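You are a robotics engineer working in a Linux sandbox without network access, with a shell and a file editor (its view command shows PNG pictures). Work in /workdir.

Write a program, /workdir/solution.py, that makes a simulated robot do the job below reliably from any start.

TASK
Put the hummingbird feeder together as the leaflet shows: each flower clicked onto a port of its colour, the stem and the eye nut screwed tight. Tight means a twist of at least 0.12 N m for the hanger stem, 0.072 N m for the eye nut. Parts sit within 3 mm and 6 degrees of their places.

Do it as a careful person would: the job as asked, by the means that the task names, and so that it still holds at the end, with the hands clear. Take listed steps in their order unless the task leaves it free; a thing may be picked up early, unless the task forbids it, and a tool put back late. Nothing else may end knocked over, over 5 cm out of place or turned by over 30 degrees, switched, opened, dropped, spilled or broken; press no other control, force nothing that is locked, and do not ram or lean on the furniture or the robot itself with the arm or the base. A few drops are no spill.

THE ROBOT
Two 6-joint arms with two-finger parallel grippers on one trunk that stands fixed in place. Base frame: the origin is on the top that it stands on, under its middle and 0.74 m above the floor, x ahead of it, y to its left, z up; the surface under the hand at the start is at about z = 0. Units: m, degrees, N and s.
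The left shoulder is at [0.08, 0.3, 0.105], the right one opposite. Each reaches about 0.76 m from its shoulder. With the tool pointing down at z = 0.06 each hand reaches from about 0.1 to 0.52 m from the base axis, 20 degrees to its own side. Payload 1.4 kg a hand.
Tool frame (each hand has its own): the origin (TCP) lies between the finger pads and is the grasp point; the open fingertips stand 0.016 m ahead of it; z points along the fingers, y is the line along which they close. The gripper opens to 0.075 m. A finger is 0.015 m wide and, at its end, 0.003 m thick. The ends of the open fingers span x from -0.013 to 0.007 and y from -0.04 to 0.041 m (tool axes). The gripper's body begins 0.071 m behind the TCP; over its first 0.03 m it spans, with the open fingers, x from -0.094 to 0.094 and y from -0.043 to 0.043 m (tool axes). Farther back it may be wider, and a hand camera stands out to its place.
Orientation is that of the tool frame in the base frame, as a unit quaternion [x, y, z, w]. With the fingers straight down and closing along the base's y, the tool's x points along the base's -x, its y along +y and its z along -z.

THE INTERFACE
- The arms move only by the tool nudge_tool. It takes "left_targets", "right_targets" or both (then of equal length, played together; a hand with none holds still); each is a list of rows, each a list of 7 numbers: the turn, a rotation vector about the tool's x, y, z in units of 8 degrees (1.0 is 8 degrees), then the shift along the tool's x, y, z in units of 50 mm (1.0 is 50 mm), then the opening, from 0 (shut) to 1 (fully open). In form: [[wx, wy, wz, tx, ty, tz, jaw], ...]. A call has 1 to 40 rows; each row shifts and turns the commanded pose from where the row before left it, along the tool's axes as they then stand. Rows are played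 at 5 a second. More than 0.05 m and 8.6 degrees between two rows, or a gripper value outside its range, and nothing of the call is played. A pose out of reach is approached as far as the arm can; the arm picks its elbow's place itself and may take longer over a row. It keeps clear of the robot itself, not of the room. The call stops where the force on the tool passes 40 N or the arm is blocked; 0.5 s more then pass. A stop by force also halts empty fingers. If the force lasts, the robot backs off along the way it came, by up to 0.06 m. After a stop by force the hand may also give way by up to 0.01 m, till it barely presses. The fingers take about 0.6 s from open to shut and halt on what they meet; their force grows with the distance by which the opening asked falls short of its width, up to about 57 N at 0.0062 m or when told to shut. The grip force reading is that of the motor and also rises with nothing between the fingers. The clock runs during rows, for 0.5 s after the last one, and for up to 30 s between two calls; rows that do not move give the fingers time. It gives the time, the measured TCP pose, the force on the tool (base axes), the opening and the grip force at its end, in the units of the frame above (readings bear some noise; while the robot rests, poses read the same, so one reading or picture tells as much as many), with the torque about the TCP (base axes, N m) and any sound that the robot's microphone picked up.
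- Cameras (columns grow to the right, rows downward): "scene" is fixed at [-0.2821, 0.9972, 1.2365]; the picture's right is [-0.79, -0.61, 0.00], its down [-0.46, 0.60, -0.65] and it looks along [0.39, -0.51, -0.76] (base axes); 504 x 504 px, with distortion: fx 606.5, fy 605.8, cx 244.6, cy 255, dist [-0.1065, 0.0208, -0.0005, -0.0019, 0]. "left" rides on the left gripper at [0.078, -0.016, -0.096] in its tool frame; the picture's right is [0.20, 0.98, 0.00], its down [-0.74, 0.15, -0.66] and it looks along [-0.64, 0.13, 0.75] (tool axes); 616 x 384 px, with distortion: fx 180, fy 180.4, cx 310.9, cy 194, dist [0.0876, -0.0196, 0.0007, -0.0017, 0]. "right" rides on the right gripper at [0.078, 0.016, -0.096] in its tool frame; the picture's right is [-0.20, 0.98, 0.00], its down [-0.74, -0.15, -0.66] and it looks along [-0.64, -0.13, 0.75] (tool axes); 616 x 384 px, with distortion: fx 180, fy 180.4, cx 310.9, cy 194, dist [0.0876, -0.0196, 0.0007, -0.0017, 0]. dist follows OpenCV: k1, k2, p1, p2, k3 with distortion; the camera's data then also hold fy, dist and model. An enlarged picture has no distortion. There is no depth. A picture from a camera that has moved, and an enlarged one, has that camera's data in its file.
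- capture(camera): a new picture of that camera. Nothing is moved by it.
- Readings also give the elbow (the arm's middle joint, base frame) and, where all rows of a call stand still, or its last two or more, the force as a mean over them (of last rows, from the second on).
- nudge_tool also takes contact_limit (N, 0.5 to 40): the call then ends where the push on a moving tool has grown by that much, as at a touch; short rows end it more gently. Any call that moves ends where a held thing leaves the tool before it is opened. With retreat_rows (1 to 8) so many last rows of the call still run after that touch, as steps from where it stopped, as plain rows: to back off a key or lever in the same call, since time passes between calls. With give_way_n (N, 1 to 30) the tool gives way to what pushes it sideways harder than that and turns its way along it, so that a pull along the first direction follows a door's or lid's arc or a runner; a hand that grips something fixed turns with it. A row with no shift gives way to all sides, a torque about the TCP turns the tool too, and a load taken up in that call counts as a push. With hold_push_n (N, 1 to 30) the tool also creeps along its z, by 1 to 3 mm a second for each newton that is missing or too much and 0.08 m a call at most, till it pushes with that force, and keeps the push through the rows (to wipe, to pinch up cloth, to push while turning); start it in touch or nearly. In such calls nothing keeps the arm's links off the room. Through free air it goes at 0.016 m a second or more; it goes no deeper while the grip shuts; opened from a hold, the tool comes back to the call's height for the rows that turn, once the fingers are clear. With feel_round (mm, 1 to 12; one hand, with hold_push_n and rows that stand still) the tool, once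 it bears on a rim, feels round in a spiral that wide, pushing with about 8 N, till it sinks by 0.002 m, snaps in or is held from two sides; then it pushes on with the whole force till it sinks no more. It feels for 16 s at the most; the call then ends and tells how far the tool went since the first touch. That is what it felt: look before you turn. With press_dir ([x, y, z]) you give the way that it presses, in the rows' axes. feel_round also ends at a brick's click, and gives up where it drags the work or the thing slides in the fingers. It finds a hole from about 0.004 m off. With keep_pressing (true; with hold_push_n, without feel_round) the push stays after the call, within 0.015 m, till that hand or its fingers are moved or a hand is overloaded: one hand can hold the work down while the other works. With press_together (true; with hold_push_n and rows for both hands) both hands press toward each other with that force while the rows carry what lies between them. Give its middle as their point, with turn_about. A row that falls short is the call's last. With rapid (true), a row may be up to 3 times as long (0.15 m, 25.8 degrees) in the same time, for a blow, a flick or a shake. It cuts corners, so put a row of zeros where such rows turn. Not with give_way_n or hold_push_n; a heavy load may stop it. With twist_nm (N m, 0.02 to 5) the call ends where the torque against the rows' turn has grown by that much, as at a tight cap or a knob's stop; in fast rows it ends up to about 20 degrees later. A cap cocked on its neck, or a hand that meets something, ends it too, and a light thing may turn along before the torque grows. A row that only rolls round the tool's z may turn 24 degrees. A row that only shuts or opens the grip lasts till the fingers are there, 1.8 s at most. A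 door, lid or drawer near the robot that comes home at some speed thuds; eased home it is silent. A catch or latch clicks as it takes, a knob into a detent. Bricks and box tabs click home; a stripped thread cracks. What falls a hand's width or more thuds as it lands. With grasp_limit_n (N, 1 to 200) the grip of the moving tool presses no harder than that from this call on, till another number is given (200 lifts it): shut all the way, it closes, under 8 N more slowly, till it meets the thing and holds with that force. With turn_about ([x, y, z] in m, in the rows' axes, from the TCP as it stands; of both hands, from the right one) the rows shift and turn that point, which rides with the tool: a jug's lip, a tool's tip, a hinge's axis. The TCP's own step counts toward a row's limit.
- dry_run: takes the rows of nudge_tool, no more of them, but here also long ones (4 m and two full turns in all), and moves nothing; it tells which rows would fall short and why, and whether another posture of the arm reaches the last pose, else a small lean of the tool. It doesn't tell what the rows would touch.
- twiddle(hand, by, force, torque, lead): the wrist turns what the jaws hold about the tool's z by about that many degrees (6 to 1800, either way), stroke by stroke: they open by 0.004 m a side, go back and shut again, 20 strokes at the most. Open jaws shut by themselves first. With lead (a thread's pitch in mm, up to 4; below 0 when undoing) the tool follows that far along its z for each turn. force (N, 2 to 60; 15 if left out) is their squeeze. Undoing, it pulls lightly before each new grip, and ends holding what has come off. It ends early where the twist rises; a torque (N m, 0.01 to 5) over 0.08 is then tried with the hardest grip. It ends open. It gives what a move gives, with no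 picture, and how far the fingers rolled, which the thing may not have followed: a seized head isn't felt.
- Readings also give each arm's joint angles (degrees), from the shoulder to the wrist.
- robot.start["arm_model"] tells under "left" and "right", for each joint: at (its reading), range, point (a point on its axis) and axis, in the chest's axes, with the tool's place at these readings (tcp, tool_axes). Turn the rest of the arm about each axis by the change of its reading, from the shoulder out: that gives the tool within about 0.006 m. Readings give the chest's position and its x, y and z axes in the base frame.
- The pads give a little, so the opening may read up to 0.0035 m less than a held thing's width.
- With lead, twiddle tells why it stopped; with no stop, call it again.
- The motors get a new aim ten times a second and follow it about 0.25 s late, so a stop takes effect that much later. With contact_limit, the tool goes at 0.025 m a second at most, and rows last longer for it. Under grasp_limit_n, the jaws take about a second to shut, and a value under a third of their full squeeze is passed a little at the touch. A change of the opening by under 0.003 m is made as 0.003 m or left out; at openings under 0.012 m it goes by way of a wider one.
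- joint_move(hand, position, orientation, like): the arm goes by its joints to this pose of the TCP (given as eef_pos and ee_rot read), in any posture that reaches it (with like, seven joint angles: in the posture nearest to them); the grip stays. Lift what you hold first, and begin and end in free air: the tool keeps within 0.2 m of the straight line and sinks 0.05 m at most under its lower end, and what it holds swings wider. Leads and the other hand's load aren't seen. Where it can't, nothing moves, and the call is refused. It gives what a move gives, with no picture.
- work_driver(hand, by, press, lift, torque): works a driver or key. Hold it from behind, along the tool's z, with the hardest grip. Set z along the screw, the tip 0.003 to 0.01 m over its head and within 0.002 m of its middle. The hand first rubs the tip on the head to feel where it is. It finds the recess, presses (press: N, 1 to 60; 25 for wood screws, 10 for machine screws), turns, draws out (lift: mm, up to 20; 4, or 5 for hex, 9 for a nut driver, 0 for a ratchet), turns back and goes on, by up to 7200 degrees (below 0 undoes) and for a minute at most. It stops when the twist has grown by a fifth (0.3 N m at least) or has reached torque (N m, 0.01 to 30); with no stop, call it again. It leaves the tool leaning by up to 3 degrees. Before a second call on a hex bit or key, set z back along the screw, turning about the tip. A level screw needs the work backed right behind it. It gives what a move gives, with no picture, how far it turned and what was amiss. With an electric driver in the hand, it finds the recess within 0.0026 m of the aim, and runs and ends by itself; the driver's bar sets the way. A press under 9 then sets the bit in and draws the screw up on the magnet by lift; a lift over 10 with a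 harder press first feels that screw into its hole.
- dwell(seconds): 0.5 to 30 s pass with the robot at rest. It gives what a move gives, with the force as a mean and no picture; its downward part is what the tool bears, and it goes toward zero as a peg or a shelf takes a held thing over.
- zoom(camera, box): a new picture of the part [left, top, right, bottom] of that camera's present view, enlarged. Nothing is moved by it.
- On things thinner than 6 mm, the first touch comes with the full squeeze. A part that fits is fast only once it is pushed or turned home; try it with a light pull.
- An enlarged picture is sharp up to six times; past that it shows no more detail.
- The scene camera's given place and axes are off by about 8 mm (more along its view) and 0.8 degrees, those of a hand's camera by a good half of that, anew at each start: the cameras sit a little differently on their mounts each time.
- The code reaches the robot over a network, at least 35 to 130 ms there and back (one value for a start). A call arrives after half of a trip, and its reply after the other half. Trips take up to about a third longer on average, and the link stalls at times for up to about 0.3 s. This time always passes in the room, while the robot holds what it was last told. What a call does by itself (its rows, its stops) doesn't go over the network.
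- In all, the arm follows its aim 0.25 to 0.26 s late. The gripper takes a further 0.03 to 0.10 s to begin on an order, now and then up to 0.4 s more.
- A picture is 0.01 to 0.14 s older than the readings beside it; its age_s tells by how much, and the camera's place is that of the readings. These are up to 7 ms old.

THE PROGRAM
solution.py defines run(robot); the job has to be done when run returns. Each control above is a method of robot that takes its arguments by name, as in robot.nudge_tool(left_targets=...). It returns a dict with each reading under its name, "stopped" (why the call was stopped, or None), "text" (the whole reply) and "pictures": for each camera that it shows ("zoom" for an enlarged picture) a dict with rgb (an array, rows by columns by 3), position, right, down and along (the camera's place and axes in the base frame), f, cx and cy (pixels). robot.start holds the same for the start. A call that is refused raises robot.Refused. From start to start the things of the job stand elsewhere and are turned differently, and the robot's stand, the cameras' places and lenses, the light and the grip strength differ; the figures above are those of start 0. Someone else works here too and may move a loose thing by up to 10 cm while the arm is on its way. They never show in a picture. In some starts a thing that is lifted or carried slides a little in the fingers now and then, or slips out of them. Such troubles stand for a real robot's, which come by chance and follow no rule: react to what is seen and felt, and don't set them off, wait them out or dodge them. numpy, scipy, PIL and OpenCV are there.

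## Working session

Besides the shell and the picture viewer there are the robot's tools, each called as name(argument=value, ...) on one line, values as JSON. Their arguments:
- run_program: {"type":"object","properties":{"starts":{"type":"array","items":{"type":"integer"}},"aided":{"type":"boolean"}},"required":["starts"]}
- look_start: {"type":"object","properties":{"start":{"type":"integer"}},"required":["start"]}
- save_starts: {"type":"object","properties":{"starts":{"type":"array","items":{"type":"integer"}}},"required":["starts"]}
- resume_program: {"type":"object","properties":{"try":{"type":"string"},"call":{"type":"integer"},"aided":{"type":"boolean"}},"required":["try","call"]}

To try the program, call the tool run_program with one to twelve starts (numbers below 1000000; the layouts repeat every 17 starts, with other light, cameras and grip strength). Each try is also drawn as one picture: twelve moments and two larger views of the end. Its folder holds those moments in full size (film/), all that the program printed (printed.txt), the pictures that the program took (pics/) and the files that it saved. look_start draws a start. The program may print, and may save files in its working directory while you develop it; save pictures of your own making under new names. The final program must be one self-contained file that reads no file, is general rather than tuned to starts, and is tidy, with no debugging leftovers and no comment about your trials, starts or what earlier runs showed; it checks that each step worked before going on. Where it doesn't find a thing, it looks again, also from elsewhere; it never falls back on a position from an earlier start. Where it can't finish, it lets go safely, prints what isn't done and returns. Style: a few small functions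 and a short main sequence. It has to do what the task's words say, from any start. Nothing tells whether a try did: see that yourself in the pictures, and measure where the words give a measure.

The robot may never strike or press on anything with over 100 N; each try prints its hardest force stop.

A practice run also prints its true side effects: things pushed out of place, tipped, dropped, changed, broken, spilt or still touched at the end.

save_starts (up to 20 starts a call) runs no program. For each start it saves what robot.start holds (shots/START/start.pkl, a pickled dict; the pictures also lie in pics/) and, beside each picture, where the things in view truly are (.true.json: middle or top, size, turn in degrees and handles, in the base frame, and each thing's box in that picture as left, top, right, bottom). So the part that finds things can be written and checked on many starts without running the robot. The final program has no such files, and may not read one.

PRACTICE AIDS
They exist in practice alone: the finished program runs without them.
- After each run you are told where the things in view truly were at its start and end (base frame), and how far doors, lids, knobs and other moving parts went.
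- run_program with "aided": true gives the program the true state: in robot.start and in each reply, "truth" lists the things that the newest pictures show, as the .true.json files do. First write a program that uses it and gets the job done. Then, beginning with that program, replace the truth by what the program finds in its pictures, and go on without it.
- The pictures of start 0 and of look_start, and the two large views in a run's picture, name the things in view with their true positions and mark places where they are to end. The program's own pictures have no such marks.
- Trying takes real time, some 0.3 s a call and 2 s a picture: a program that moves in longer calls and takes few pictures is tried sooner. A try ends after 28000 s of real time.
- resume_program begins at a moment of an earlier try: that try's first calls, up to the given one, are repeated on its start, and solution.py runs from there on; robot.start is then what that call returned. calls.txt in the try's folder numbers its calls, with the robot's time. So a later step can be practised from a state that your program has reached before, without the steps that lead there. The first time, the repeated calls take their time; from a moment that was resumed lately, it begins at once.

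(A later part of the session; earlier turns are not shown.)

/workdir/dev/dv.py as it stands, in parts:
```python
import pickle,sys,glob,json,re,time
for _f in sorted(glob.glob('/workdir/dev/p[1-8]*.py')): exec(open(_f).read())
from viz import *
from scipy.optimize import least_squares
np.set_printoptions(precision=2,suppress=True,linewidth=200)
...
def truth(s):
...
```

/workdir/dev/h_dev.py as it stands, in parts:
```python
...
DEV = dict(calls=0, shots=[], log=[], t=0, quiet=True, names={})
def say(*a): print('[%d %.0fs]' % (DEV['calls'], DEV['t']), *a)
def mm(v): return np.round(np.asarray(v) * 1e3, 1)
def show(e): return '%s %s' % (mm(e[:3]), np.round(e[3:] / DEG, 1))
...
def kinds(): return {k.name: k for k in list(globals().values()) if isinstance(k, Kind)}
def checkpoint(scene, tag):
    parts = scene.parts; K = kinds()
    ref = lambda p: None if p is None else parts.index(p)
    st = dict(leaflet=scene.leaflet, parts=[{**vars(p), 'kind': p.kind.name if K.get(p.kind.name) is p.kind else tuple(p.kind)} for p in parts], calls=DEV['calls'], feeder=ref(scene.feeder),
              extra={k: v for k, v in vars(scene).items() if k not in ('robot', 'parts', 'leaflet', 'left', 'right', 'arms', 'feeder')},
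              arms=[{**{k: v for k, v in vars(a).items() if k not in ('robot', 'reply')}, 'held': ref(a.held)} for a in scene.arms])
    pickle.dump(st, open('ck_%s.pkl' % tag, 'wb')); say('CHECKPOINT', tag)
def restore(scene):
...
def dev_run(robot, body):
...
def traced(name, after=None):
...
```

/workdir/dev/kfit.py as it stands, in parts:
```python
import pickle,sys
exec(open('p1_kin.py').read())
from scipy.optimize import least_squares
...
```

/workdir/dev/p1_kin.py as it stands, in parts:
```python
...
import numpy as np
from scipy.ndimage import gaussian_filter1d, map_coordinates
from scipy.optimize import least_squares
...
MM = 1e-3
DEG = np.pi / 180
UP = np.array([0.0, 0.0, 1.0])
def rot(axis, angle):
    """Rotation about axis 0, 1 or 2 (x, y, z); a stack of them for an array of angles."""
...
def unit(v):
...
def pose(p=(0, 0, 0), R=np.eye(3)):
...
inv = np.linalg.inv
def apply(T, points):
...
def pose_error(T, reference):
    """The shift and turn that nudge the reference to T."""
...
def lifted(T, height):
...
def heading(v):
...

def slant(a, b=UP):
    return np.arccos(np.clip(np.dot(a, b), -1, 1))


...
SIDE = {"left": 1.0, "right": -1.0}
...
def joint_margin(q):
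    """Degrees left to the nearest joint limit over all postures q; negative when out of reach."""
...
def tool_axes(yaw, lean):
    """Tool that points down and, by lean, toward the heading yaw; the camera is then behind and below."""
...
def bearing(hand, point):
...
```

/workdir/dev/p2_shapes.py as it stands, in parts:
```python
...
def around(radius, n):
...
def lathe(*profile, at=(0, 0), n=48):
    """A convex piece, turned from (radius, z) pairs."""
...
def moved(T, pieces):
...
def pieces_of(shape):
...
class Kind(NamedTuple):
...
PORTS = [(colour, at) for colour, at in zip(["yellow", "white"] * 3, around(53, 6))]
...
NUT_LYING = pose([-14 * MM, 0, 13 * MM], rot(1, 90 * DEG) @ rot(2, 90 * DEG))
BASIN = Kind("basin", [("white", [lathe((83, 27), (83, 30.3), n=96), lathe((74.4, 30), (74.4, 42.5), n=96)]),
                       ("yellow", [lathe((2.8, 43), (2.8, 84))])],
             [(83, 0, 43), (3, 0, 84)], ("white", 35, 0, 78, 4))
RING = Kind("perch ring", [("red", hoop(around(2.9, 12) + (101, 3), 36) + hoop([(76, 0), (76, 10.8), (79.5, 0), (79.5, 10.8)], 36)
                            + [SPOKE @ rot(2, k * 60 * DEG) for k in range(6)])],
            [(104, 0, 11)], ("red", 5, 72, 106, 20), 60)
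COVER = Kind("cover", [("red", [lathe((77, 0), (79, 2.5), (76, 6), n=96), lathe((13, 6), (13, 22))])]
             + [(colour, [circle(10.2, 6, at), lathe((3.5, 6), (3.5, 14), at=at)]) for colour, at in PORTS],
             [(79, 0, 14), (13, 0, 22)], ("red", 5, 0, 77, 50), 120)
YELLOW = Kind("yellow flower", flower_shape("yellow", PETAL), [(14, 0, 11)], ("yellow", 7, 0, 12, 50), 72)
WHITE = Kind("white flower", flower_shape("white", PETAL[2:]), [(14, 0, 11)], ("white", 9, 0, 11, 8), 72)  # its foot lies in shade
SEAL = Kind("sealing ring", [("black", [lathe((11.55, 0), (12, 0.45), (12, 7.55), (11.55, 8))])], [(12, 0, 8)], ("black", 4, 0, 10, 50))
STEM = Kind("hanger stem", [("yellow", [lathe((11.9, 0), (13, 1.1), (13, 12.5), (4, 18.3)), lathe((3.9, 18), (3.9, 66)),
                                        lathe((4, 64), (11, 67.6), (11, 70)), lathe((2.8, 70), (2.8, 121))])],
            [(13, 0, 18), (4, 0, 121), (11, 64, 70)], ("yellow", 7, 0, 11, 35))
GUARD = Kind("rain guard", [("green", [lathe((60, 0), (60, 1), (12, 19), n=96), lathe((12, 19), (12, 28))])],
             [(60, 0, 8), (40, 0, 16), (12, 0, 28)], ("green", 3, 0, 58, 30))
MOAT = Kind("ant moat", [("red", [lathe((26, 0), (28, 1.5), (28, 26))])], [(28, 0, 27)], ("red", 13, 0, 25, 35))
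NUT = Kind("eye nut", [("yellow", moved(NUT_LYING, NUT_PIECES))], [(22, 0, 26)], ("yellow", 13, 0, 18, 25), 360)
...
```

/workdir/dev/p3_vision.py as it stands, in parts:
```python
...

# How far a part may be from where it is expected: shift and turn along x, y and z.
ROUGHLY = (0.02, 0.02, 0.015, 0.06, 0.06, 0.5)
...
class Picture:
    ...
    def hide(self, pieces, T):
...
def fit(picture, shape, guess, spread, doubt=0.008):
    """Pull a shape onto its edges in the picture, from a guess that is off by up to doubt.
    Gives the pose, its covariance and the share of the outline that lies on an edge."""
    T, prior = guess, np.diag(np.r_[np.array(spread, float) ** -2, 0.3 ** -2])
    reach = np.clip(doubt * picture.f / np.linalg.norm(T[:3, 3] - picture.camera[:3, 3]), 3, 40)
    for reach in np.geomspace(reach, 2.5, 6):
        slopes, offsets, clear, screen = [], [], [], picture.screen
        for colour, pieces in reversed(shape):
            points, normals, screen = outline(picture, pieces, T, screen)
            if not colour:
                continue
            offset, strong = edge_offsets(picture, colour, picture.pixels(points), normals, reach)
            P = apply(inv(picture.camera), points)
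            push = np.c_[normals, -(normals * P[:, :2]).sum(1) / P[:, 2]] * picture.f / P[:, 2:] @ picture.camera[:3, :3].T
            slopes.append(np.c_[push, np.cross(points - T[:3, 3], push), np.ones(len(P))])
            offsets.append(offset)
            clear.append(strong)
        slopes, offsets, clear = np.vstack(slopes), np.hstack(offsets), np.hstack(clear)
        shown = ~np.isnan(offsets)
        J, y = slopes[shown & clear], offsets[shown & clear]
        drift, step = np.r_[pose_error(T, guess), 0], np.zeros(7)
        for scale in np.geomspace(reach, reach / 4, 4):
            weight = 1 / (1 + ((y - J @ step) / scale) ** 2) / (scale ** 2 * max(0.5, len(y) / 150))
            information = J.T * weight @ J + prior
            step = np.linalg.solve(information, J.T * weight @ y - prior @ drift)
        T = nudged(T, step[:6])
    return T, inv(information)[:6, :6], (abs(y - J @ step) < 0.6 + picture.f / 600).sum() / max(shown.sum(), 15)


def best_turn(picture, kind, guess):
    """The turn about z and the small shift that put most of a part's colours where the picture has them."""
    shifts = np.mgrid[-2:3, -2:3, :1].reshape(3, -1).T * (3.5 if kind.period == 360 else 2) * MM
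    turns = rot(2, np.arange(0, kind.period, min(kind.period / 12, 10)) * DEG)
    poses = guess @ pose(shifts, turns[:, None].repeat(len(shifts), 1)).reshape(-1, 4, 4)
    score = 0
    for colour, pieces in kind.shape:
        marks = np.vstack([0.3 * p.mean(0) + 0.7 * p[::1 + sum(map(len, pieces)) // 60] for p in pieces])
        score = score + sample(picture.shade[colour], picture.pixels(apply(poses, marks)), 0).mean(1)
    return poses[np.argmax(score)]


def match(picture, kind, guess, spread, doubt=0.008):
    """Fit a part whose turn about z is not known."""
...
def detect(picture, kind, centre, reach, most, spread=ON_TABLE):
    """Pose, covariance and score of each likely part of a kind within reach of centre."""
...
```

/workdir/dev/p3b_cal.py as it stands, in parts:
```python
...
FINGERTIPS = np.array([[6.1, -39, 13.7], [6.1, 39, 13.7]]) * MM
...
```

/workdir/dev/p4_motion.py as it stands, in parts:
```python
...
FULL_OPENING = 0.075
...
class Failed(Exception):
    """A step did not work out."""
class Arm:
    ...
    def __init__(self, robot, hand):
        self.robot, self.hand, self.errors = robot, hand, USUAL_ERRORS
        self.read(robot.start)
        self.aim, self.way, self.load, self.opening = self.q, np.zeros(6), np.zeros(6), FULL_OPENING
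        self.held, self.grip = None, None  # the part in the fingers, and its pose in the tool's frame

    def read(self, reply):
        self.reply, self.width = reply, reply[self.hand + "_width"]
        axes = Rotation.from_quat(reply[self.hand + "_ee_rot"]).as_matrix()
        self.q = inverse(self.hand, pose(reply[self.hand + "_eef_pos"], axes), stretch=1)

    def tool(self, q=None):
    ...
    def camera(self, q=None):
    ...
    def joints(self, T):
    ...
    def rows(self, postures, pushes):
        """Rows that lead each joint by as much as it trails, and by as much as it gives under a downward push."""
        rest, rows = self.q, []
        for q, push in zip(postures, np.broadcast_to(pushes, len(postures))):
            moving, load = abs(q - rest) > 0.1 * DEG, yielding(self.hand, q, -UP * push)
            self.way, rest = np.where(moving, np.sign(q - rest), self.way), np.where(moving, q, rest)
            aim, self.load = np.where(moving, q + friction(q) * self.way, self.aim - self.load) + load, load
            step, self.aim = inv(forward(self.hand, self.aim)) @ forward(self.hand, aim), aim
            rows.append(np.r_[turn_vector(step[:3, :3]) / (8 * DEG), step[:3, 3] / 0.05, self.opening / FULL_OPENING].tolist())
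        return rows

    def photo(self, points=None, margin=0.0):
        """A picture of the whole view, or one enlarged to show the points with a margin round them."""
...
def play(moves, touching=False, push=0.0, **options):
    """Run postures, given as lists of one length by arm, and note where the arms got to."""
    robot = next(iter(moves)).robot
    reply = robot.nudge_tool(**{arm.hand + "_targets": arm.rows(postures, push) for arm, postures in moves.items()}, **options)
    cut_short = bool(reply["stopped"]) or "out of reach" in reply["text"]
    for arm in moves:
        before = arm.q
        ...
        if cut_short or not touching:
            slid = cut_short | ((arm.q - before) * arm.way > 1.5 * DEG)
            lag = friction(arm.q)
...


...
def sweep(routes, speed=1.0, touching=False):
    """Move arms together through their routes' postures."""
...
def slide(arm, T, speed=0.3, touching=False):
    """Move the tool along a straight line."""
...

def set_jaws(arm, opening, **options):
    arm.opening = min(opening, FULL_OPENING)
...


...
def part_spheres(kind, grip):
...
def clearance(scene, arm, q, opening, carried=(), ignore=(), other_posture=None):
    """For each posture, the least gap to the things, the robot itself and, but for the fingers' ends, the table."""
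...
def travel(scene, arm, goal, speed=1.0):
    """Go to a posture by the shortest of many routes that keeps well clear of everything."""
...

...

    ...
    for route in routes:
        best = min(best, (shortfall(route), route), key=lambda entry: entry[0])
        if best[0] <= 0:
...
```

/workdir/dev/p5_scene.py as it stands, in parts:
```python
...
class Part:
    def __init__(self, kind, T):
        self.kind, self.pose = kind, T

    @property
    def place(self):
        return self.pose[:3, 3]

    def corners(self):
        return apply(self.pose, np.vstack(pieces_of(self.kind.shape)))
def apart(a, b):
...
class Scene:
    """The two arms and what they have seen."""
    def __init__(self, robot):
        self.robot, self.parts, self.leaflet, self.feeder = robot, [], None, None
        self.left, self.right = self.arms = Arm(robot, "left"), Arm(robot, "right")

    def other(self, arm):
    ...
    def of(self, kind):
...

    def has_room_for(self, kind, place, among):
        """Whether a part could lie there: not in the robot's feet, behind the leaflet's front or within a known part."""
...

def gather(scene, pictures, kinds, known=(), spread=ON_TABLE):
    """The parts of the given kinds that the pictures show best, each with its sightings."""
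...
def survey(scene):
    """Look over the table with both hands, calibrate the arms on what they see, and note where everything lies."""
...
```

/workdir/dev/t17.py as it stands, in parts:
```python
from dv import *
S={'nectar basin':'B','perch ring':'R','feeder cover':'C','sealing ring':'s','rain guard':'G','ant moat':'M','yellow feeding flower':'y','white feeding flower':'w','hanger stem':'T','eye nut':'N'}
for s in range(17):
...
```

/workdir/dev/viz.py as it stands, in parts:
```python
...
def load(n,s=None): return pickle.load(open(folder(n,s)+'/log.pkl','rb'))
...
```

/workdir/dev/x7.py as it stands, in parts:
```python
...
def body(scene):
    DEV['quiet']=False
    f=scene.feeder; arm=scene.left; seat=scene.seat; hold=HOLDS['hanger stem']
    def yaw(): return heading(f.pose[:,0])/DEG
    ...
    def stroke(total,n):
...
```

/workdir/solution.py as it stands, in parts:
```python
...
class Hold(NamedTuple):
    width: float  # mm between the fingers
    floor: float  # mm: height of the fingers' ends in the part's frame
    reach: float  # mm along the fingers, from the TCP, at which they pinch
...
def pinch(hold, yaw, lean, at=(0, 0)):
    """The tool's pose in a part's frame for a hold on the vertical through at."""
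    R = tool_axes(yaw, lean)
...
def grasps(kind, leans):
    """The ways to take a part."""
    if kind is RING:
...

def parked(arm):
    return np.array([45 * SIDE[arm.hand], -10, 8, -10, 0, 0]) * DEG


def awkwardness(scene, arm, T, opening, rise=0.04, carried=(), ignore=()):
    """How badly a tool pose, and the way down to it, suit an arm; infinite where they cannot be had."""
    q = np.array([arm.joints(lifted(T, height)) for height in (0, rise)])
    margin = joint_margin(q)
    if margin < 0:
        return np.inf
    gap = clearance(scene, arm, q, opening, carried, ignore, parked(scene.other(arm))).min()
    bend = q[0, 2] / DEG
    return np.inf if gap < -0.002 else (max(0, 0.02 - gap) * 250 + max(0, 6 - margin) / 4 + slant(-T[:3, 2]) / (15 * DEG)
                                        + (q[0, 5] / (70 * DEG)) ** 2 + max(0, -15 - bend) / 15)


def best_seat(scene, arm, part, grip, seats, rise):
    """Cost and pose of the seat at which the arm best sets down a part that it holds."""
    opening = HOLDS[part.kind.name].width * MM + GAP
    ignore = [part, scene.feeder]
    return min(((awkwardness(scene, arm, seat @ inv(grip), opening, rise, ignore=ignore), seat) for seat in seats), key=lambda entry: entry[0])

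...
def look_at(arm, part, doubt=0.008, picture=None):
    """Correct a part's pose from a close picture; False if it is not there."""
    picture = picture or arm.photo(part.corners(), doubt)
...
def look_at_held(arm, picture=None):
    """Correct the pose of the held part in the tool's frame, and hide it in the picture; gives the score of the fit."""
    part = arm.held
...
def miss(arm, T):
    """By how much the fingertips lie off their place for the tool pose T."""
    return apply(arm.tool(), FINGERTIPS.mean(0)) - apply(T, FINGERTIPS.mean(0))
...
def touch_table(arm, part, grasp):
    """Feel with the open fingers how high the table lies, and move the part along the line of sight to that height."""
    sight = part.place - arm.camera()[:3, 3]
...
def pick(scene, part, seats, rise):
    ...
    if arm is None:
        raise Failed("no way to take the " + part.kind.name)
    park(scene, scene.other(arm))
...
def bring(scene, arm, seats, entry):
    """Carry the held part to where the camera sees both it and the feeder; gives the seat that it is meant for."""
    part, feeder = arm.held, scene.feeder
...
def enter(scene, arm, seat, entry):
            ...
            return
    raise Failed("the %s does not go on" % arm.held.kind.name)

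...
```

```bash
cd /workdir/dev; python3 - <<'EOF'
import re
def sub(f,a,b):
    s=open(f).read(); assert s.count(a)==1,(f,a,s.count(a)); open(f,'w').write(s.replace(a,b))
sub('p1_kin.py','import least_squares','import least_squares, nnls')
# vision
sub('p3_vision.py','''    T, prior = guess, np.diag(np.r_[np.array(spread, float) ** -2, 0.3 ** -2])
''','''    T, axes = guess, block_diag(guess[:3, :3], guess[:3, :3], 1)
    prior = axes * np.r_[spread, 0.3] ** -2 @ axes.T
''')
sub('p1_kin.py','from scipy.ndimage','from scipy.linalg import block_diag\nfrom scipy.ndimage')
sub('p3_vision.py','''turns = rot(2, np.arange(0, kind.period, min(kind.period / 12, 10)) * DEG)''','''turns = rot(2, np.arange(-kind.period / 2, kind.period / 2, min(kind.period / 12, 10)) * DEG)''')
sub('p3_vision.py','''    for colour, pieces in kind.shape:
        marks''','''    for colour, pieces in (entry for entry in kind.shape if entry[0]):
        marks''')
sub('p3_vision.py','shift and turn along x, y and z.','shift and turn along its x, y and z.')
# motion
sub('p4_motion.py','''moving, load = abs(q - rest) > 0.1 * DEG, yielding''','''moving, load = (abs(q - rest) > 0.1 * DEG) | ((q - rest) * self.way > 0.01 * DEG), yielding''')
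sub('p4_motion.py','> 1.5 * DEG)','> 0.15 * DEG)')
sub('p4_motion.py','''np.zeros(6)
    return reply
''','''np.zeros(6)
        if arm.held and arm.opening == 0 and arm.width < 0.4 * arm.held_width:
            part, arm.held = arm.held, None
            part.pose, part.lost = pose(arm.tool()[:3, 3] * (1, 1, 0)), True
            raise Failed("the %s slipped out of the fingers" % part.kind.name)
    return reply
''')
sub('p4_motion.py','''        self.held, self.grip = None, None  # the part in the fingers, and its pose in the tool's frame
''','''        self.held, self.grip, self.held_width = None, None, 0.0  # the part in the fingers, its pose in the tool's frame and its width
''')
sub('p4_motion.py','''def set_jaws(''','''def creep(arm, T, point, touching=False):
    """Bring a point of the tool's frame to its place for the pose T with no joint turning back, since that is never exact."""
    weights, now = np.array([1, 1, 1, 0.02, 0.02, 0.005]), arm.tool() @ pose(point)
    slopes = pose_error(arm.tool(arm.q + np.diag(arm.way) * 1e-4) @ pose(point), now) / 1e-4
    steps = nnls((slopes * weights).T, pose_error(T @ pose(point), now) * weights)[0]
    return sweep({arm: [arm.q + steps * arm.way]}, 0.15, touching)


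def press(arm, start, end):
    """Change the downward push of a resting tool, in N."""
    pushes = np.r_[np.linspace(start, end, 2 + int(abs(end - start) / 4)), end]
    return play({arm: [arm.q] * len(pushes)}, True, pushes, rapid=True)


def set_jaws(''')
sub('p5_scene.py','''        self.kind, self.pose = kind, T
''','''        self.kind, self.pose, self.lost = kind, T, False
        self.source = T  # where it was last picked up
''')
EOF
cat > p6_pick.py <<'EOF'


# ------------------------------------------------------------------- picking


class Hold(NamedTuple):
    width: float  # mm between the fingers
    floor: float  # mm: height of the fingers' ends in the part's frame
    reach: float  # mm along the fingers, from the TCP, at which they pinch
    force: float = 200


HOLDS = {"perch ring": Hold(6, -1, 13), "cover": Hold(26, 8, 9), "basin": Hold(6, 68, 8), "yellow flower": Hold(26.5, 2, 12),
         "white flower": Hold(26.5, 2, 12), "sealing ring": Hold(24, 1, 13, 10), "hanger stem": Hold(22, 61, 8),
         "rain guard": Hold(24, 19.5, 12), "ant moat": Hold(56, 10, 8, 25), "eye nut": Hold(26, 2.5, 6)}
FINGER_ENDS = np.array([[5, 0, 16], [-4, 0, 16], [-12, 0, 3]]) * MM
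GAP = 0.014  # by which the open fingers clear a part


def pinch(hold, yaw, lean, at=(0, 0)):
    """The tool's pose in a part's frame for a hold on the vertical through at."""
    R = tool_axes(yaw, lean)
    tip = R @ [0.001, 0, hold.reach * MM]
    return pose([at[0] - tip[0], at[1] - tip[1], hold.floor * MM - (FINGER_ENDS @ R[2]).min()], R)


def grasps(kind):
    """The ways to take a part."""
    leans = (0, 8, 16, 24, 32, -8)
    if kind is RING:
        spots = [(a + side, rot(2, a * DEG)[:2, 0] * 0.101) for a in np.add.outer(np.arange(0, 360, 60), (20, 40)).ravel() for side in (90, -90)]
    elif kind is NUT:
        spots, leans = [(a, (-0.006, 0)) for a in (0, 180)], leans + (-16, -24)
    else:
        spots = [(a, (0, 0)) for a in (range(18, 360, 36) if kind.period == 72 else range(0, 360, 20))]
    return [pinch(HOLDS[kind.name], yaw * DEG, lean * DEG, at) for yaw, at in spots for lean in leans]


def opening_for(kind):
    return min(HOLDS[kind.name].width * MM + GAP, FULL_OPENING)


def best_seat(scene, arm, part, grip, seats, rise):
    """Cost and pose of the seat at which the arm best sets down a part that it holds."""
    costs = [awkwardness(scene, arm, seat @ inv(grip), opening_for(part.kind), rise, ignore=[part, scene.feeder]) for seat in seats]
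    return min(costs, default=np.inf), seats[np.argmin(costs)]


def turned(seat, step=20):
    return [seat @ pose(R=rot(2, a * DEG)) for a in range(0, 360, step)]


def plan_pick(scene, part, T, seats, rise):
    """Cost, arm and grasp that suit both a part lying at T and one of its seats."""
    options = [(awkwardness(scene, arm, T @ grasp, opening_for(part.kind), ignore=[part]), arm, grasp) for arm in scene.arms for grasp in grasps(part.kind)]
    best = np.inf, None, None
    for cost, arm, grasp in sorted(options, key=first):
        if cost < best[0]:
            best = min(best, (cost + best_seat(scene, arm, part, inv(grasp), seats, rise)[0], arm, grasp), key=first)
    return best


def upright(T):
    return pose(T[:3, 3], rot(2, heading(T[:, 0])))


def nearest_turn(T, reference):
    """T turned about its z to where it is turned least from the reference."""
    return T @ pose(R=rot(2, heading((inv(T) @ reference)[:, 0])))


def look_at(arm, part, doubt=0.008, picture=None):
    """Correct a part's pose from a close picture; False if it is not there."""
    picture = picture or arm.photo(part.corners(), doubt)
    guess, spread = upright(part.pose), (doubt, doubt, doubt / 3, 0.008, 0.008, 0.3)
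    T, _, score = match(picture, part.kind, guess, spread, doubt) if doubt > 0.005 else fit(picture, part.kind.shape, guess, spread, doubt)
    if score > 0.55:
        part.pose = T if part.kind.period else nearest_turn(T, guess)
    return score > 0.55


def make_sure_of(arm, part, doubt=0.008, picture=None):
    part.lost = not look_at(arm, part, doubt, picture)
    if part.lost:
        raise Failed("the %s is not where it was" % part.kind.name)


def look_at_held(arm, picture=None):
    """Correct the pose of the held part in the tool's frame, and hide it in the picture; gives the score of the fit."""
    part = arm.held
    part.pose = arm.tool() @ arm.grip
    picture = picture or arm.photo(part.corners(), 0.005)
    spread = (0.003, 0.003, 0.0001, 0.003, 0.003, 0.1) if felt(part.kind) else (0.003, 0.003, 0.002, 0.03, 0.03, 0.1)
    part.pose, _, score = fit(picture, part.kind.shape, part.pose, spread, 0.004)
    arm.grip = inv(arm.tool()) @ part.pose
    picture.hide(pieces_of(part.kind.shape), part.pose)
    return score


def miss(arm, T):
    """By how much the fingertips lie off their place for the tool pose T."""
    return apply(arm.tool(), FINGERTIPS.mean(0)) - apply(T, FINGERTIPS.mean(0))


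def settle(arm, T, tolerance=0.0012, tries=3):
    for _ in range(tries):
        slide(arm, T)
        if np.linalg.norm(miss(arm, T)) < tolerance:
            break


def felt(kind):
    """Whether a part is so small that its height in the fingers is felt rather than seen."""
    return 0 < HOLDS[kind.name].floor < 3


def touch_table(arm, part, grasp):
    """Feel with the open fingers how high the table lies, and move the part along the line of sight to that height."""
    sight = part.place - arm.camera()[:3, 3]
    slide(arm, lifted(part.pose @ grasp, -0.008), 0.15, touching=True)
    part.pose[:3, 3] += sight / sight[2] * (apply(arm.tool(), FINGER_ENDS)[:, 2].min() - part.place[2])


def pick(scene, part, seats, rise):
    """Take a part so that it can be set on one of the seats; gives the arm that holds it."""
    hold, planned = HOLDS[part.kind.name], part.pose
    _, arm, grasp = plan_pick(scene, part, part.pose, seats, rise)
    if arm is None:
        raise Failed("no way to take the " + part.kind.name)
    park(scene, scene.other(arm))
    arm.opening = FULL_OPENING
    travel(scene, arm, arm.joints(lifted(part.pose @ grasp, 0.04)))
    make_sure_of(arm, part)
    if slant(part.pose[:3, 0], planned[:3, 0]) > 20 * DEG:
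        return pick(scene, part, seats, rise)
    arm.opening = opening_for(part.kind)
    slide(arm, lifted(upright(part.pose) @ grasp, 0.016))
    make_sure_of(arm, part, 0.004)
    part.pose = upright(part.pose)
    if felt(part.kind):
        touch_table(arm, part, grasp)
    settle(arm, part.pose @ grasp)
    set_jaws(arm, 0, grasp_limit_n=hold.force)
    if not -4.5 < arm.width / MM - hold.width < 3:
        let_go(arm, opening_for(part.kind), 0.04)
        raise Failed("the %s was not caught" % part.kind.name)
    arm.held, arm.grip, arm.held_width, part.source = part, inv(arm.tool()) @ part.pose, arm.width, part.pose
    slide(arm, lifted(arm.tool(), 0.01 if part is scene.feeder else 0.03))
    if part is not scene.feeder:
        look_at_held(arm)
    return arm


def let_go(arm, opening, rise):
    arm.held = None
    set_jaws(arm, opening)
    slide(arm, lifted(arm.tool(), rise))


def free_spot(scene, part, near):
    """A pose on the table, as near to a place as leaves room round the part."""
    spots = near[:2] + np.mgrid[-0.2:0.2:0.01, -0.2:0.2:0.01].reshape(2, -1).T
    spots = np.insert(spots, 2, 0, axis=1)
    room = scene.room(spots, [other for other in scene.parts if other is not part]) - part.radius
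    return pose(spots[np.argmin(np.linalg.norm(spots[:, :2] - near[:2], axis=1) + np.interp(room, (-0.1, 0.005, 0.01, 0.04), (9, 1, 0.1, 0)))])


def put_down(scene, arm, spots):
    part = arm.held
    rise = 0.01 if part is scene.feeder else 0.03
    cost, spot = best_seat(scene, arm, part, arm.grip, spots, 0.03)
    if cost == np.inf:
        raise Failed("no place for the " + part.kind.name)
    travel(scene, arm, arm.joints(lifted(spot, rise) @ inv(arm.grip)), 0.6)
    slide(arm, lifted(spot, -0.004) @ inv(arm.grip), 0.15, touching=True)
    part.pose = upright(arm.tool() @ arm.grip)
    part.pose[2, 3] = 0
    let_go(arm, opening_for(part.kind), 0.04)
    make_sure_of(arm, part)


def fetch(scene, part, seats, rise):
    """Pick a part for one of its seats; where it lies badly for that, first lay it down better."""
    if plan_pick(scene, part, part.pose, seats, rise)[1] is None:
        spots = [T for side in SIDE.values() for T in turned(free_spot(scene, part, np.array([0.36, 0.3 * side])), 30 if part.kind is NUT else 360)]
        costs = np.array([plan_pick(scene, part, T, seats, rise)[0] for T in spots])
        if costs.min() == np.inf:
            raise Failed("no way to bring the " + part.kind.name)
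        spots = [U for T, cost in zip(spots, costs) if cost < costs.min() + 2 for U in turned(T, part.kind.period or 20)]
        put_down(scene, pick(scene, part, spots, 0.03), spots)
    return pick(scene, part, seats, rise)
EOF
cat > p7_mount.py <<'EOF'


# ------------------------------------------------------------------ mounting


class Mount(NamedTuple):
    seat: float  # mm: the height in the feeder's frame at which the mouth of the part's hole ends up
    pin: float  # mm: the top of what the part goes over
    thread: float = 0  # mm of the way that are screwed
    mouth: np.ndarray = np.eye(4)  # the mouth's pose in the part's frame

    @property
    def entry(self):
        return (self.pin - self.seat) * MM

    @property
    def hover(self):
        """The height over the seat at which the part passes over the pin."""
        return self.entry + self.mouth[2, 3] + 0.013


MOUNTS = {"perch ring": Mount(30.3, 42.5), "cover": Mount(42, 84), "yellow flower": Mount(48, 56), "white flower": Mount(48, 56),
          "sealing ring": Mount(64, 84), "hanger stem": Mount(71.5, 84, 4.4), "rain guard": Mount(141.5, 192.5, mouth=pose(UP * 19 * MM)),
          "ant moat": Mount(150.5, 192.5), "eye nut": Mount(176.5, 192.5, 4.4, NUT_LYING)}
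SCREW_HOLDS = {"hanger stem": Hold(22, 63, 8), "eye nut": Hold(26, 5, 12)}
RUN_UP = np.array([1.2, 1.5, 2, -3, -1.5, 0]) * DEG  # the joints' last stretch toward a pin
TIGHT = 0.25  # N m as read, of which less than 0.1 is the wrist's friction


def mount_of(arm):
    return MOUNTS[arm.held.kind.name]


def mouth(arm):
    return arm.grip @ mount_of(arm).mouth


def offset(scene, arm, seat):
    """Where the held part's mouth is, seen from its seat."""
    return (inv(scene.feeder.pose @ seat) @ arm.tool() @ mouth(arm))[:3, 3]


def over(scene, arm, seat, height, aside=(0, 0)):
    """The tool pose that holds the part over its seat."""
    return nearest_turn(scene.feeder.pose @ seat @ pose([*aside, height]), arm.tool() @ mouth(arm)) @ inv(mouth(arm))


def photo_of_both(scene, arm, doubt):
    arm.held.pose = arm.tool() @ arm.grip
    picture = arm.photo(np.vstack([arm.held.corners(), scene.feeder.corners()]), doubt)
    look_at_held(arm, picture)
    return picture


def part_poses(scene, kind, seats):
    return [T @ inv(MOUNTS[kind.name].mouth) for seat in seats for T in turned(scene.feeder.pose @ seat)]


def bring(scene, arm, seats):
    """Carry the held part to where the camera sees both it and the feeder; gives the seat that it is meant for."""
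    part, way = arm.held, mount_of(arm)
    cost, T = best_seat(scene, arm, part, arm.grip, part_poses(scene, part.kind, seats), way.hover)
    if cost == np.inf:
        raise Failed("the %s does not reach the feeder" % part.kind.name)
    seat = min(seats, key=lambda seat: apart((scene.feeder.pose @ seat)[:3, 3], T[:3, 3]))
    above = lifted(T, way.hover) @ inv(arm.grip)
    aside = 1.4 * part.radius * (part.kind in (COVER, GUARD, MOAT))
    views = [pose(side * share * aside * unit(above[:3, 1] * (1, 1, 0))) @ above for share in (1, 0.5, 0) for side in (1, -1)]
    costs = [awkwardness(scene, arm, T, arm.width, 0, part_spheres(part.kind, arm.grip)) + k // 2 * 10 for k, T in enumerate(views)]
    travel(scene, arm, arm.joints(views[np.argmin(costs)]), 0.7)
    make_sure_of(arm, scene.feeder, 0.01, photo_of_both(scene, arm, 0.01))
    if aside:
        slide(arm, over(scene, arm, seat, way.hover - 0.003))
    return seat


def align(scene, arm, seat, aside):
    """Come to just over the pin, every joint turning one way only."""
    for _ in range(3):
        for share in (1, 0.6, 0.3, 0.1, 0):
            T = arm.tool(arm.joints(over(scene, arm, seat, mount_of(arm).entry + 0.002, aside)) - share * RUN_UP)
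            if share > 0.5:
                slide(arm, T)
            else:
                creep(arm, T, mouth(arm)[:3, 3])
            if share in (1, 0.3):
                look_at(arm, scene.feeder, 0.001 + 0.003 * share, photo_of_both(scene, arm, 0.004))
        if apart(offset(scene, arm, seat), aside) < 0.001:
            break


def click(arm):
    """Push harder and harder until the snap is heard."""
    pushes = (0, 10, 18, 24, 29)
    for start, end in zip(pushes, pushes[1:]):
        heard = "snap" in press(arm, start, end)["text"]
        if heard:
            break
    press(arm, end, 0)
    return heard


def set_on(scene, arm, seat):
    """Find the pin by light taps round the place where it is seen, and bring the held part down it."""
    way, clicks = mount_of(arm), arm.held.kind in (YELLOW, WHITE)
    for aside in np.vstack([(0, 0), (0, 0), around(1.6, 5), around(3, 7)]) * MM:
        align(scene, arm, seat, aside)
        creep(arm, over(scene, arm, seat, way.entry - 0.007, aside), mouth(arm)[:3, 3], touching=True)
        if clicks:
            if click(arm):
                return
        elif offset(scene, arm, seat)[2] < way.entry - 0.0035:
            slide(arm, over(scene, arm, seat, way.thread * MM - 0.005, offset(scene, arm, seat)[:2]), 0.15, touching=True)
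            if offset(scene, arm, seat)[2] < way.thread * MM + 0.003:
                return
        slide(arm, lifted(arm.tool(), way.entry + 0.008 - offset(scene, arm, seat)[2]))
    slide(arm, over(scene, arm, seat, way.hover))
    raise Failed("the %s does not go on" % arm.held.kind.name)


def grown(feeder, kind, T):
    """What the feeder looks like with a part of a kind at T."""
    way, shape = MOUNTS[kind.name], [(colour, moved(T, pieces)) for colour, pieces in kind.shape]
    points = np.vstack(pieces_of(shape)) / MM
    body = [(radius + apart(T[:3, 3], (0, 0)) / MM, bottom + T[2, 3] / MM, top + T[2, 3] / MM) for radius, bottom, top in kind.body]
    if kind is NUT:
        shape, body = [("", [lathe((13, way.seat), (13, way.seat + 45))])], [(13, way.seat, way.seat + 45)]
    elif kind in (COVER, SEAL, GUARD, MOAT):
        shape.append(("yellow", [lathe((2.8, points[:, 2].max()), (2.8, way.pin))]))
    if kind is RING:
        return feeder._replace(shape=[feeder.shape[0], ("", shape[0][1]), feeder.shape[1]], body=feeder.body + body)
    if kind is COVER:
        return Kind(feeder.name, [shape[0], feeder.shape[1], *shape[1:]], feeder.body + body, ("red", 45, 0, 77, 50), 120)
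    return feeder._replace(shape=feeder.shape + shape, body=feeder.body + body)


def mount(scene, kind):
    """Put a part of a kind onto the feeder."""
    feeder, way = scene.feeder, MOUNTS[kind.name]
    part = min(scene.of(kind), key=lambda part: apart(part.place, feeder.place))
    ports = [k for k, (colour, _) in enumerate(PORTS) if colour + " flower" == kind.name and k not in scene.filled]
    seats = [pose(np.r_[at, way.seat] * MM) for at in [PORTS[k][1] for k in ports] or [(0, 0)]]
    arm = fetch(scene, part, part_poses(scene, kind, seats), way.hover)
    seat = bring(scene, arm, seats)
    set_on(scene, arm, seat)
    T = nearest_turn(seat, inv(feeder.pose) @ arm.tool() @ mouth(arm)) @ inv(way.mouth)
    if kind is COVER:
        feeder.pose, T = feeder.pose @ pose(R=T[:3, :3]), seat
    feeder.kind = grown(feeder.kind, kind, T)
    scene.filled += [k for k, other in zip(ports, seats) if other is seat]
    scene.parts.remove(part)
    let_go(arm, opening_for(kind), min(way.hover, 0.04))
    look_at(arm, feeder, 0.005)


def centre_feeder(scene):
    """Move the feeder to where both hands reach all of it."""
    spot = free_spot(scene, scene.feeder, np.array([0.24, 0.02]))
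    if apart(scene.feeder.place, spot[:3, 3]) > 0.04:
        put_down(scene, pick(scene, scene.feeder, turned(spot), 0.03), turned(spot))


def widest_stroke(scene, axis, hold):
    """The arm and its grips on the axis, from first to last, that turn a screw farthest at a time."""
    options = []
    for arm, lean in itertools.product(scene.arms, (8, 16, 24, 32)):
        grips = [pinch(hold, bearing(arm.hand, axis[:3, 3]) + a * DEG, lean * DEG) for a in range(85, -86, -10)]
        grips = [grip for grip in grips if awkwardness(scene, arm, axis @ grip, 0.04, 0.008, ignore=[scene.feeder]) < np.inf]
        options.append((lean / 6 - len(grips), arm, grips))
    return min(options, key=first)[1:]


def twist(arm, postures):
    """Turn through the postures under a push that keeps the feeder from turning along; True once the screw is tight."""
    for chunk in np.array_split(postures, 3):
        torque = play({arm: [*chunk, chunk[-1]]}, True, 7, rapid=True)[arm.hand + "_torque"][2]
        if torque > TIGHT:
            break
    press(arm, 7, 0)
    return torque > TIGHT


def screw(scene, kind):
    """Screw a part that sits on its thread tight, stroke by stroke."""
    feeder, hold, seat = scene.feeder, SCREW_HOLDS[kind.name], UP * MOUNTS[kind.name].seat * MM
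    arm, grips = widest_stroke(scene, pose(apply(feeder.pose, seat)), hold)
    if len(grips) < 5:
        raise Failed("the %s is out of reach" % kind.name)
    park(scene, scene.other(arm))
    arm.opening = FULL_OPENING
    travel(scene, arm, arm.joints(pose(apply(feeder.pose, seat)) @ grips[0]), 0.7)
    make_sure_of(arm, feeder, 0.01)
    for _ in range(0, 7 * 360, 10 * len(grips)):
        postures = [arm.joints(pose(apply(feeder.pose, seat)) @ grip) for grip in grips]
        sweep({arm: postures[:1]}, 0.3)
        set_jaws(arm, 0, grasp_limit_n=200)
        caught = -4.5 < arm.width / MM - hold.width < 3
        tight = caught and twist(arm, postures)
        set_jaws(arm, FULL_OPENING if tight else hold.width * MM + GAP)
        if tight:
            return make_sure_of(arm, feeder, 0.01)
        if not caught:
            break
        sweep({arm: postures[::-1]})
        look_at(arm, feeder, 0.004)
    raise Failed("the %s does not come tight" % kind.name)
EOF
cat > p8_main.py <<'EOF'


# ---------------------------------------------------------------------- main


def persist(scene, step, *details):
    """Do a step; after a failure, free the hands, find what went astray and try again."""
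    for _ in range(6):
        try:
            for arm in scene.arms:
                if arm.held:
                    spot = free_spot(scene, arm.held, arm.held.source[:3, 3])
                    put_down(scene, arm, turned(spot))
            for part in scene.parts:
                if part.lost:
                    search(scene, part)
            return step(scene, *details)
        except Failed as failure:
            trouble = failure
    raise trouble


STEPS = [(mount, RING), (mount, COVER), (centre_feeder,), *[(mount, YELLOW)] * 3, *[(mount, WHITE)] * 3, (mount, SEAL),
         (mount, STEM), (screw, STEM), (mount, GUARD), (mount, MOAT), (mount, NUT), (screw, NUT)]
EOF
python3 - <<'EOF'
def sub(f,a,b):
    s=open(f).read(); assert s.count(a)==1,(f,a,s.count(a)); open(f,'w').write(s.replace(a,b))
import os; os.chdir('/workdir/dev')
sub('p1_kin.py','def slant(','def first(entry):\n    return entry[0]\n\n\ndef slant(')
sub('p4_motion.py','key=lambda entry: entry[0])','key=first)')
open('p4_motion.py','a').write('''

def parked(arm):
    return np.array([45 * SIDE[arm.hand], -10, 8, -10, 0, 0]) * DEG


def park(scene, arm):
    if abs(arm.q - parked(arm)).max() > 5 * DEG:
        travel(scene, arm, parked(arm))


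def awkwardness(scene, arm, T, opening, rise=0.04, carried=(), ignore=()):
    """How badly a tool pose, and the way down to it, suit an arm; infinite where they cannot be had."""
    q = np.array([arm.joints(lifted(T, height)) for height in (0, rise)])
    margin, lean = joint_margin(q), slant(-T[:3, 2]) / DEG
    if margin < 0 or lean > 88:
        return np.inf
    gap = clearance(scene, arm, q, opening, carried, ignore, parked(scene.other(arm))).min()
    return np.inf if gap < -0.002 else (max(0, 0.02 - gap) * 250 + max(0, 6 - margin) / 4 + lean / 15
                                        + (q[0, 5] / (70 * DEG)) ** 2 + max(0, -15 - q[0, 2] / DEG) / 8)
''')
sub('p5_scene.py','''    def corners(self):''','''    @property
    def radius(self):
        return max(self.kind.body)[0] * MM

    def corners(self):''')
s=open('p5_scene.py').read()
a=s.index('    def has_room_for'); b=s.index('def gather')
s=s[:a]+'''    def room(self, places, among, share=1.0):
        """How far places on the table lie from the robot's feet, the leaflet and a share of the given parts' radii."""
        x, y, _ = np.transpose(apply(inv(self.leaflet), places))
        places = np.asarray(places)[..., :2]
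        gaps = [np.maximum(-0.005 - x, abs(y) - 0.215), np.linalg.norm(places, axis=-1) - 0.06,
                (abs(abs(places) - (0.06, 0.3)) - (0.04, 0.105)).max(-1)]
        return np.min(gaps + [np.linalg.norm(places - part.place[:2], axis=-1) - share * part.radius for part in among], axis=0)

    def has_room_for(self, kind, place, among):
        """Whether a part could lie there."""
        return self.room(place, []) > 0 and all(apart(place, part.place) > 0.85 * (part.radius + max(kind.body)[0] * MM) for part in among)


'''+s[b:]
s=s.replace('def room(self, places, among, share=1.0)','def room(self, places, among)').replace("and a share of the given parts' radii","and the given parts").replace('share * part.radius','part.radius')
s=s.replace("self.robot, self.parts, self.leaflet, self.feeder = robot, [], None, None\n","self.parts, self.leaflet, self.feeder = [], None, None\n        self.filled = []  # the numbers of the ports that bear a flower\n")
s+='''

def search(scene, part):
    """Find a part again: look from several sides at where it was, then farther and farther away."""
    others = [other for other in scene.parts if other is not part and not other.lost]
    grid = np.mgrid[0.08:0.6:0.16, -0.72:0.8:0.16, :1].reshape(3, -1).T
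    spots = [part.place * (1, 1, 0)] * 3 + sorted(grid, key=lambda spot: apart(spot, part.place))
    top = max(top for _, _, top in part.kind.body) * MM
    for k, spot in enumerate(spots):
        views = []
        for arm, yaw, lean, distance in itertools.product(scene.arms, range(-90, 91, 30), (0, 16, 32, 48), (0.15, 0.11, 0.07)):
            R = tool_axes(bearing(arm.hand, spot) + yaw * DEG, lean * DEG)
            T = pose(spot + UP * top - distance * R[:, 2], R)
            views.append((awkwardness(scene, arm, T, FULL_OPENING, 0) + abs(yaw - (0, 60, -60)[k % 3]) / 15 - 50 * distance, arm, T))
        cost, arm, T = min(views, key=first)
        if cost == np.inf:
            continue
        park(scene, scene.other(arm))
        arm.opening = FULL_OPENING
        travel(scene, arm, arm.joints(T))
        for T, _, _ in sorted(detect(arm.photo(), part.kind, spot, 0.14, 5), key=lambda entry: -entry[2]):
            if scene.has_room_for(part.kind, T[:3, 3], others):
                part.pose, part.lost = upright(T), False
                return
    raise Failed("the %s cannot be found" % part.kind.name)
'''
s=s.replace("def search","def search").replace("part.pose, part.lost = upright(T), False","part.pose, part.lost = pose(T[:3, 3], rot(2, heading(T[:, 0]))), False")
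open('p5_scene.py','w').write(s)
EOF
cat > xt.py <<'EOF'
def tipx(arm, T): return show(pose_error(arm.tool(), T))
V=1
traced('slide',lambda r,arm,T,*a,**k: V>2 and say('slide',mm(miss(arm,T)),'F',arm.reply[arm.hand+'_contact_force']))
traced('travel',lambda r,scene,arm,goal,*a,**k: V>1 and say('travel',arm.hand,np.round(goal/DEG),'lean %.0f'%(slant(-arm.tool()[:3,2])/DEG)))
traced('look_at',lambda r,arm,part,*a,**k: (V>1 or not r) and say('look',part.kind.name,r,mm(part.place),'tilt',mm(part.pose[:2,2])*.0573))
traced('look_at_held',lambda r,arm,*a,**k: (V>1 or r<.6) and say('held %.2f'%r,'width',mm(arm.width),mm(arm.grip[:3,3]),'tilt',mm((arm.tool()@mouth(arm))[:2,2])*.0573))
def rep(t,arm):
    if 'seat' not in DEV or not arm.held: return
    r=arm.reply; h=arm.hand; P=inv(DEV['scene'].feeder.pose@DEV['seat'])@arm.tool()@mouth(arm)
    say(t,mm(P[:3,3]),'tilt',mm(P[:2,2])*.0573,'F',r[h+'_contact_force'])
traced('bring',lambda r,scene,arm,*a: (DEV.update(seat=r), V>0 and say('bring',arm.hand,np.round(arm.q/DEG),'lean %.0f'%(slant(-arm.tool()[:3,2])/DEG),'w',mm(arm.width))))
traced('creep',lambda r,arm,T,p,touching=False: (V>1 or touching) and V>0 and rep('tap' if touching else 'creep',arm))
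traced('align',lambda r,scene,arm,seat,aside: V>0 and rep('aligned %s'%mm(aside),arm))
traced('set_on',lambda r,scene,arm,seat: V>0 and rep('seated',arm))
traced('click',lambda r,arm: V>0 and rep('click %s'%r,arm))
traced('twist',lambda r,arm,p: (V>1 or r) and say('twist',r,len(p),arm.reply[arm.hand+'_torque'][2],mm(arm.tool()[2,3])))
traced('search',lambda r,scene,part: say('FOUND',part.kind.name,mm(part.place)))
_Fi=Failed.__init__
def _fi(s,*a): _Fi(s,*a); say('FAILED:',*a)
Failed.__init__=_fi
def steps(scene,a=0,b=99):
    DEV['quiet']=False
    for k,st in enumerate(STEPS):
        if a<=k<b:
            persist(scene,*st); DEV.pop('seat',None); checkpoint(scene,str(k+1),st[0].__name__+' '+(st[1].name if st[1:] else ''))
def run(robot): dev_run(robot,body)
EOF
sed -i "s/^def checkpoint(scene, tag):/def checkpoint(scene, tag, note=''):/; s/say('CHECKPOINT', tag)/say('CK', tag, note)/" h_dev.py
cat > t18.py <<'EOF'
# offline planning test on true layouts
from dv import *
NAME={'nectar basin':BASIN,'perch ring':RING,'feeder cover':COVER,'sealing ring':SEAL,'rain guard':GUARD,'ant moat':MOAT,'yellow feeding flower':YELLOW,'white feeding flower':WHITE,'hanger stem':STEM,'eye nut':NUT}
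class Fake:
    def __init__(s,n): s.start=pickle.load(open(f'/workdir/shots/{n}/start.pkl','rb'))
def scene_of(s):
    sc=Scene(Fake(s))
    for a in sc.arms: a.errors=np.zeros(18); a.q=parked(a)
    for t in truth(s):
        if t['name'] in NAME:
            k=NAME[t['name']]; sc.parts.append(Part(k,pose([*t['centre'][:2],0],rot(2,(t['yaw']+(NUTYAW if k is NUT else 0))*DEG))))
        if t['name']=='leaflet': sc.leaflet=pose([*t['centre'][:2],0],rot(2,(t['yaw']+90)*DEG))@pose([-.0965,0,0])
    sc.feeder=sc.of(BASIN)[0]; return sc
NUTYAW=0
if __name__=='__main__':
  for s in map(int,sys.argv[1:]):
    sc=scene_of(s); f=sc.feeder; out=[]; t0=time.time()
    for st in STEPS:
        if st[0] is centre_feeder:
            spot=free_spot(sc,f,np.array([.24,.02]))
            if apart(f.place,spot[:3,3])>.04:
                c,a,g=plan_pick(sc,f,f.pose,turned(spot),.03); out.append('move%s%.0f'%(np.round(spot[:2,3],2),c)); f.pose=spot
        elif st[0] is screw:
            a,g=widest_stroke(sc,pose(apply(f.pose,UP*MOUNTS[st[1].name].seat*MM)),SCREW_HOLDS[st[1].name]); out.append('<%s%d>'%(a.hand[0],len(g)))
        elif sc.of(st[1]):
            kind=st[1]; way=MOUNTS[kind.name]; part=min(sc.of(kind),key=lambda p:apart(p.place,f.place))
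            ports=[k for k,(c,_) in enumerate(PORTS) if c+' flower'==kind.name and k not in sc.filled]
            seats=[pose(np.r_[at,way.seat]*MM) for at in [PORTS[k][1] for k in ports] or [(0,0)]]
            c,a,g=plan_pick(sc,part,part.pose,part_poses(sc,kind,seats),way.hover)
            out.append('%s:%s'%(kind.name.split()[-1][:2] if 'flower' not in kind.name else kind.name[0],'XX' if a is None else '%s%.0f/%.0f'%(a.hand[0],c,slant(-g[:3,2])/DEG)))
            f.kind=grown(f.kind,kind,seats[0]@inv(way.mouth)); sc.filled+=ports[:1]; sc.parts.remove(part)
    print(s,'%.0fs'%(time.time()-t0),*out,flush=True)
EOF
sed -i 's/p\[1-8\]/p[1-8]/' dv.py; (python3 t18.py 0 1 2 3 4 5 6 7 8 > /tmp/o1 2>&1 & python3 t18.py 9 10 11 12 13 14 15 16 > /tmp/o2 2>&1; wait); cat /tmp/o1 /tmp/o2
```

```text
0 2s ri:l0/0 co:l2/0 move[0.25 0.02]0 y:r0/0 y:r1/0 y:r6/32 w:l1/8 w:r0/0 w:r1/0 ri:l0/0 st:l2/16 <l18> gu:l3/24 mo:r3/24 nu:XX <l14>
1 2s ri:r0/0 co:r0/0 move[0.24 0.02]0 y:r0/0 y:r0/0 y:r4/32 w:XX w:r2/0 w:r3/24 ri:l0/0 st:l2/8 <l18> gu:r3/24 mo:r3/24 nu:XX <l14>
2 2s ri:l0/0 co:r1/8 y:r0/0 y:r0/0 y:r0/0 w:l0/0 w:XX w:r3/16 ri:l0/0 st:l2/8 <l18> gu:r4/32 mo:r3/24 nu:l7/24 <l14>
3 2s ri:r0/0 co:r0/0 move[0.24 0.02]0 y:r0/0 y:r0/0 y:r8/32 w:r0/0 w:r4/32 w:r2/8 ri:l2/0 st:l2/8 <l18> gu:r4/32 mo:r3/24 nu:l8/32 <l14>
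4 3s ri:r0/0 co:r0/0 move[0.26 0.02]1 y:r2/0 y:r0/0 y:r2/16 w:r1/0 w:r0/0 w:r4/32 ri:l0/0 st:l2/8 <l18> gu:r3/24 mo:r3/24 nu:r12/24 <l14>
5 2s ri:l0/0 co:l0/0 move[0.25 0.08]0 y:r0/0 y:r0/0 w:r1/8 w:r1/0 w:r1/0 ri:l2/16 st:l1/8 <l18> gu:l3/24 mo:l3/24 nu:l10/32 <l12>
6 2s ri:l1/0 co:r0/0 move[0.24 0.02]0 y:r5/32 y:r0/0 y:r0/0 w:r2/0 w:r0/0 w:r0/0 st:l2/8 <l18> gu:r3/24 mo:r4/32 nu:l9/24 <l14>
7 2s ri:l0/0 co:r0/0 move[0.26 0.02]1 y:r0/0 y:r0/0 y:r0/0 w:r4/24 w:r4/8 w:r0/0 ri:l3/0 st:l2/8 <l18> gu:r3/24 mo:r3/24 nu:l7/8 <l14>
8 2s ri:l0/0 co:l0/0 move[0.24 0.02]0 y:r5/32 y:r4/24 w:l2/8 w:l1/0 w:r3/24 st:l2/16 <l18> gu:l7/32 mo:r3/24 nu:l8/32 <l14>
9 2s ri:r0/0 co:r0/0 move[0.24 0.02]0 y:r0/0 y:r0/0 y:r2/16 w:r0/0 w:r0/0 w:r0/0 ri:l0/0 st:l2/16 <l18> gu:r3/24 mo:r3/24 nu:l6/8 <l14>
10 2s ri:l0/0 co:l0/0 move[0.24 0.02]0 y:r0/0 y:r0/0 y:r0/0 w:r1/0 w:r0/0 w:r0/0 ri:l0/0 st:l4/32 <l18> gu:l3/24 mo:r4/24 nu:l6/8 <l14>
11 2s ri:l0/0 co:r0/0 move[0.24 0.02]0 y:r0/0 y:r2/16 w:r0/0 w:r0/0 w:r0/0 ri:l0/0 st:l2/8 <l18> gu:r3/24 mo:r4/24 nu:l8/32 <l14>
12 2s ri:l0/0 co:r0/0 y:r0/0 y:r1/0 y:r4/24 w:r0/0 w:r4/0 w:r3/24 ri:l1/0 st:l2/16 <l16> gu:r3/24 mo:r3/24 nu:l8/24 <l14>
13 2s ri:r1/0 co:r0/0 move[0.24 0.02]0 y:r1/0 y:r0/0 y:r0/0 w:r5/8 w:r0/0 w:r2/16 ri:r4/0 st:l2/8 <l18> gu:r5/32 mo:r3/24 nu:l6/24 <l14>
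14 2s ri:l0/0 co:l0/0 move[0.23 0.02]0 y:r3/8 w:l1/0 w:r1/0 w:XX ri:l4/32 st:l2/16 <l18> gu:l3/24 mo:r3/24 nu:l7/24 <l14>
15 2s ri:l0/0 co:r0/0 move[0.24 0.02]0 y:r0/0 y:r0/0 y:r0/0 w:r1/0 w:r0/0 w:r5/8 ri:l2/0 st:l2/8 <l18> gu:r3/24 mo:r3/24 nu:XX <l14>
16 2s ri:r0/0 co:r0/0 move[0.24 0.02]0 y:r0/0 y:r0/0 y:r0/0 w:r3/16 w:r1/0 ri:l0/0 st:l2/8 <l18> gu:r3/24 mo:r3/24 nu:l10/24 <l14>
```

```bash
cd /workdir/dev; cat > xall.py <<'EOF'
V=1
def body(scene):
    survey(scene); say('survey',len(scene.parts)); checkpoint(scene,'0')
    steps(scene)
EOF
python3 build.py xall.py
```

```text
(no output)
```

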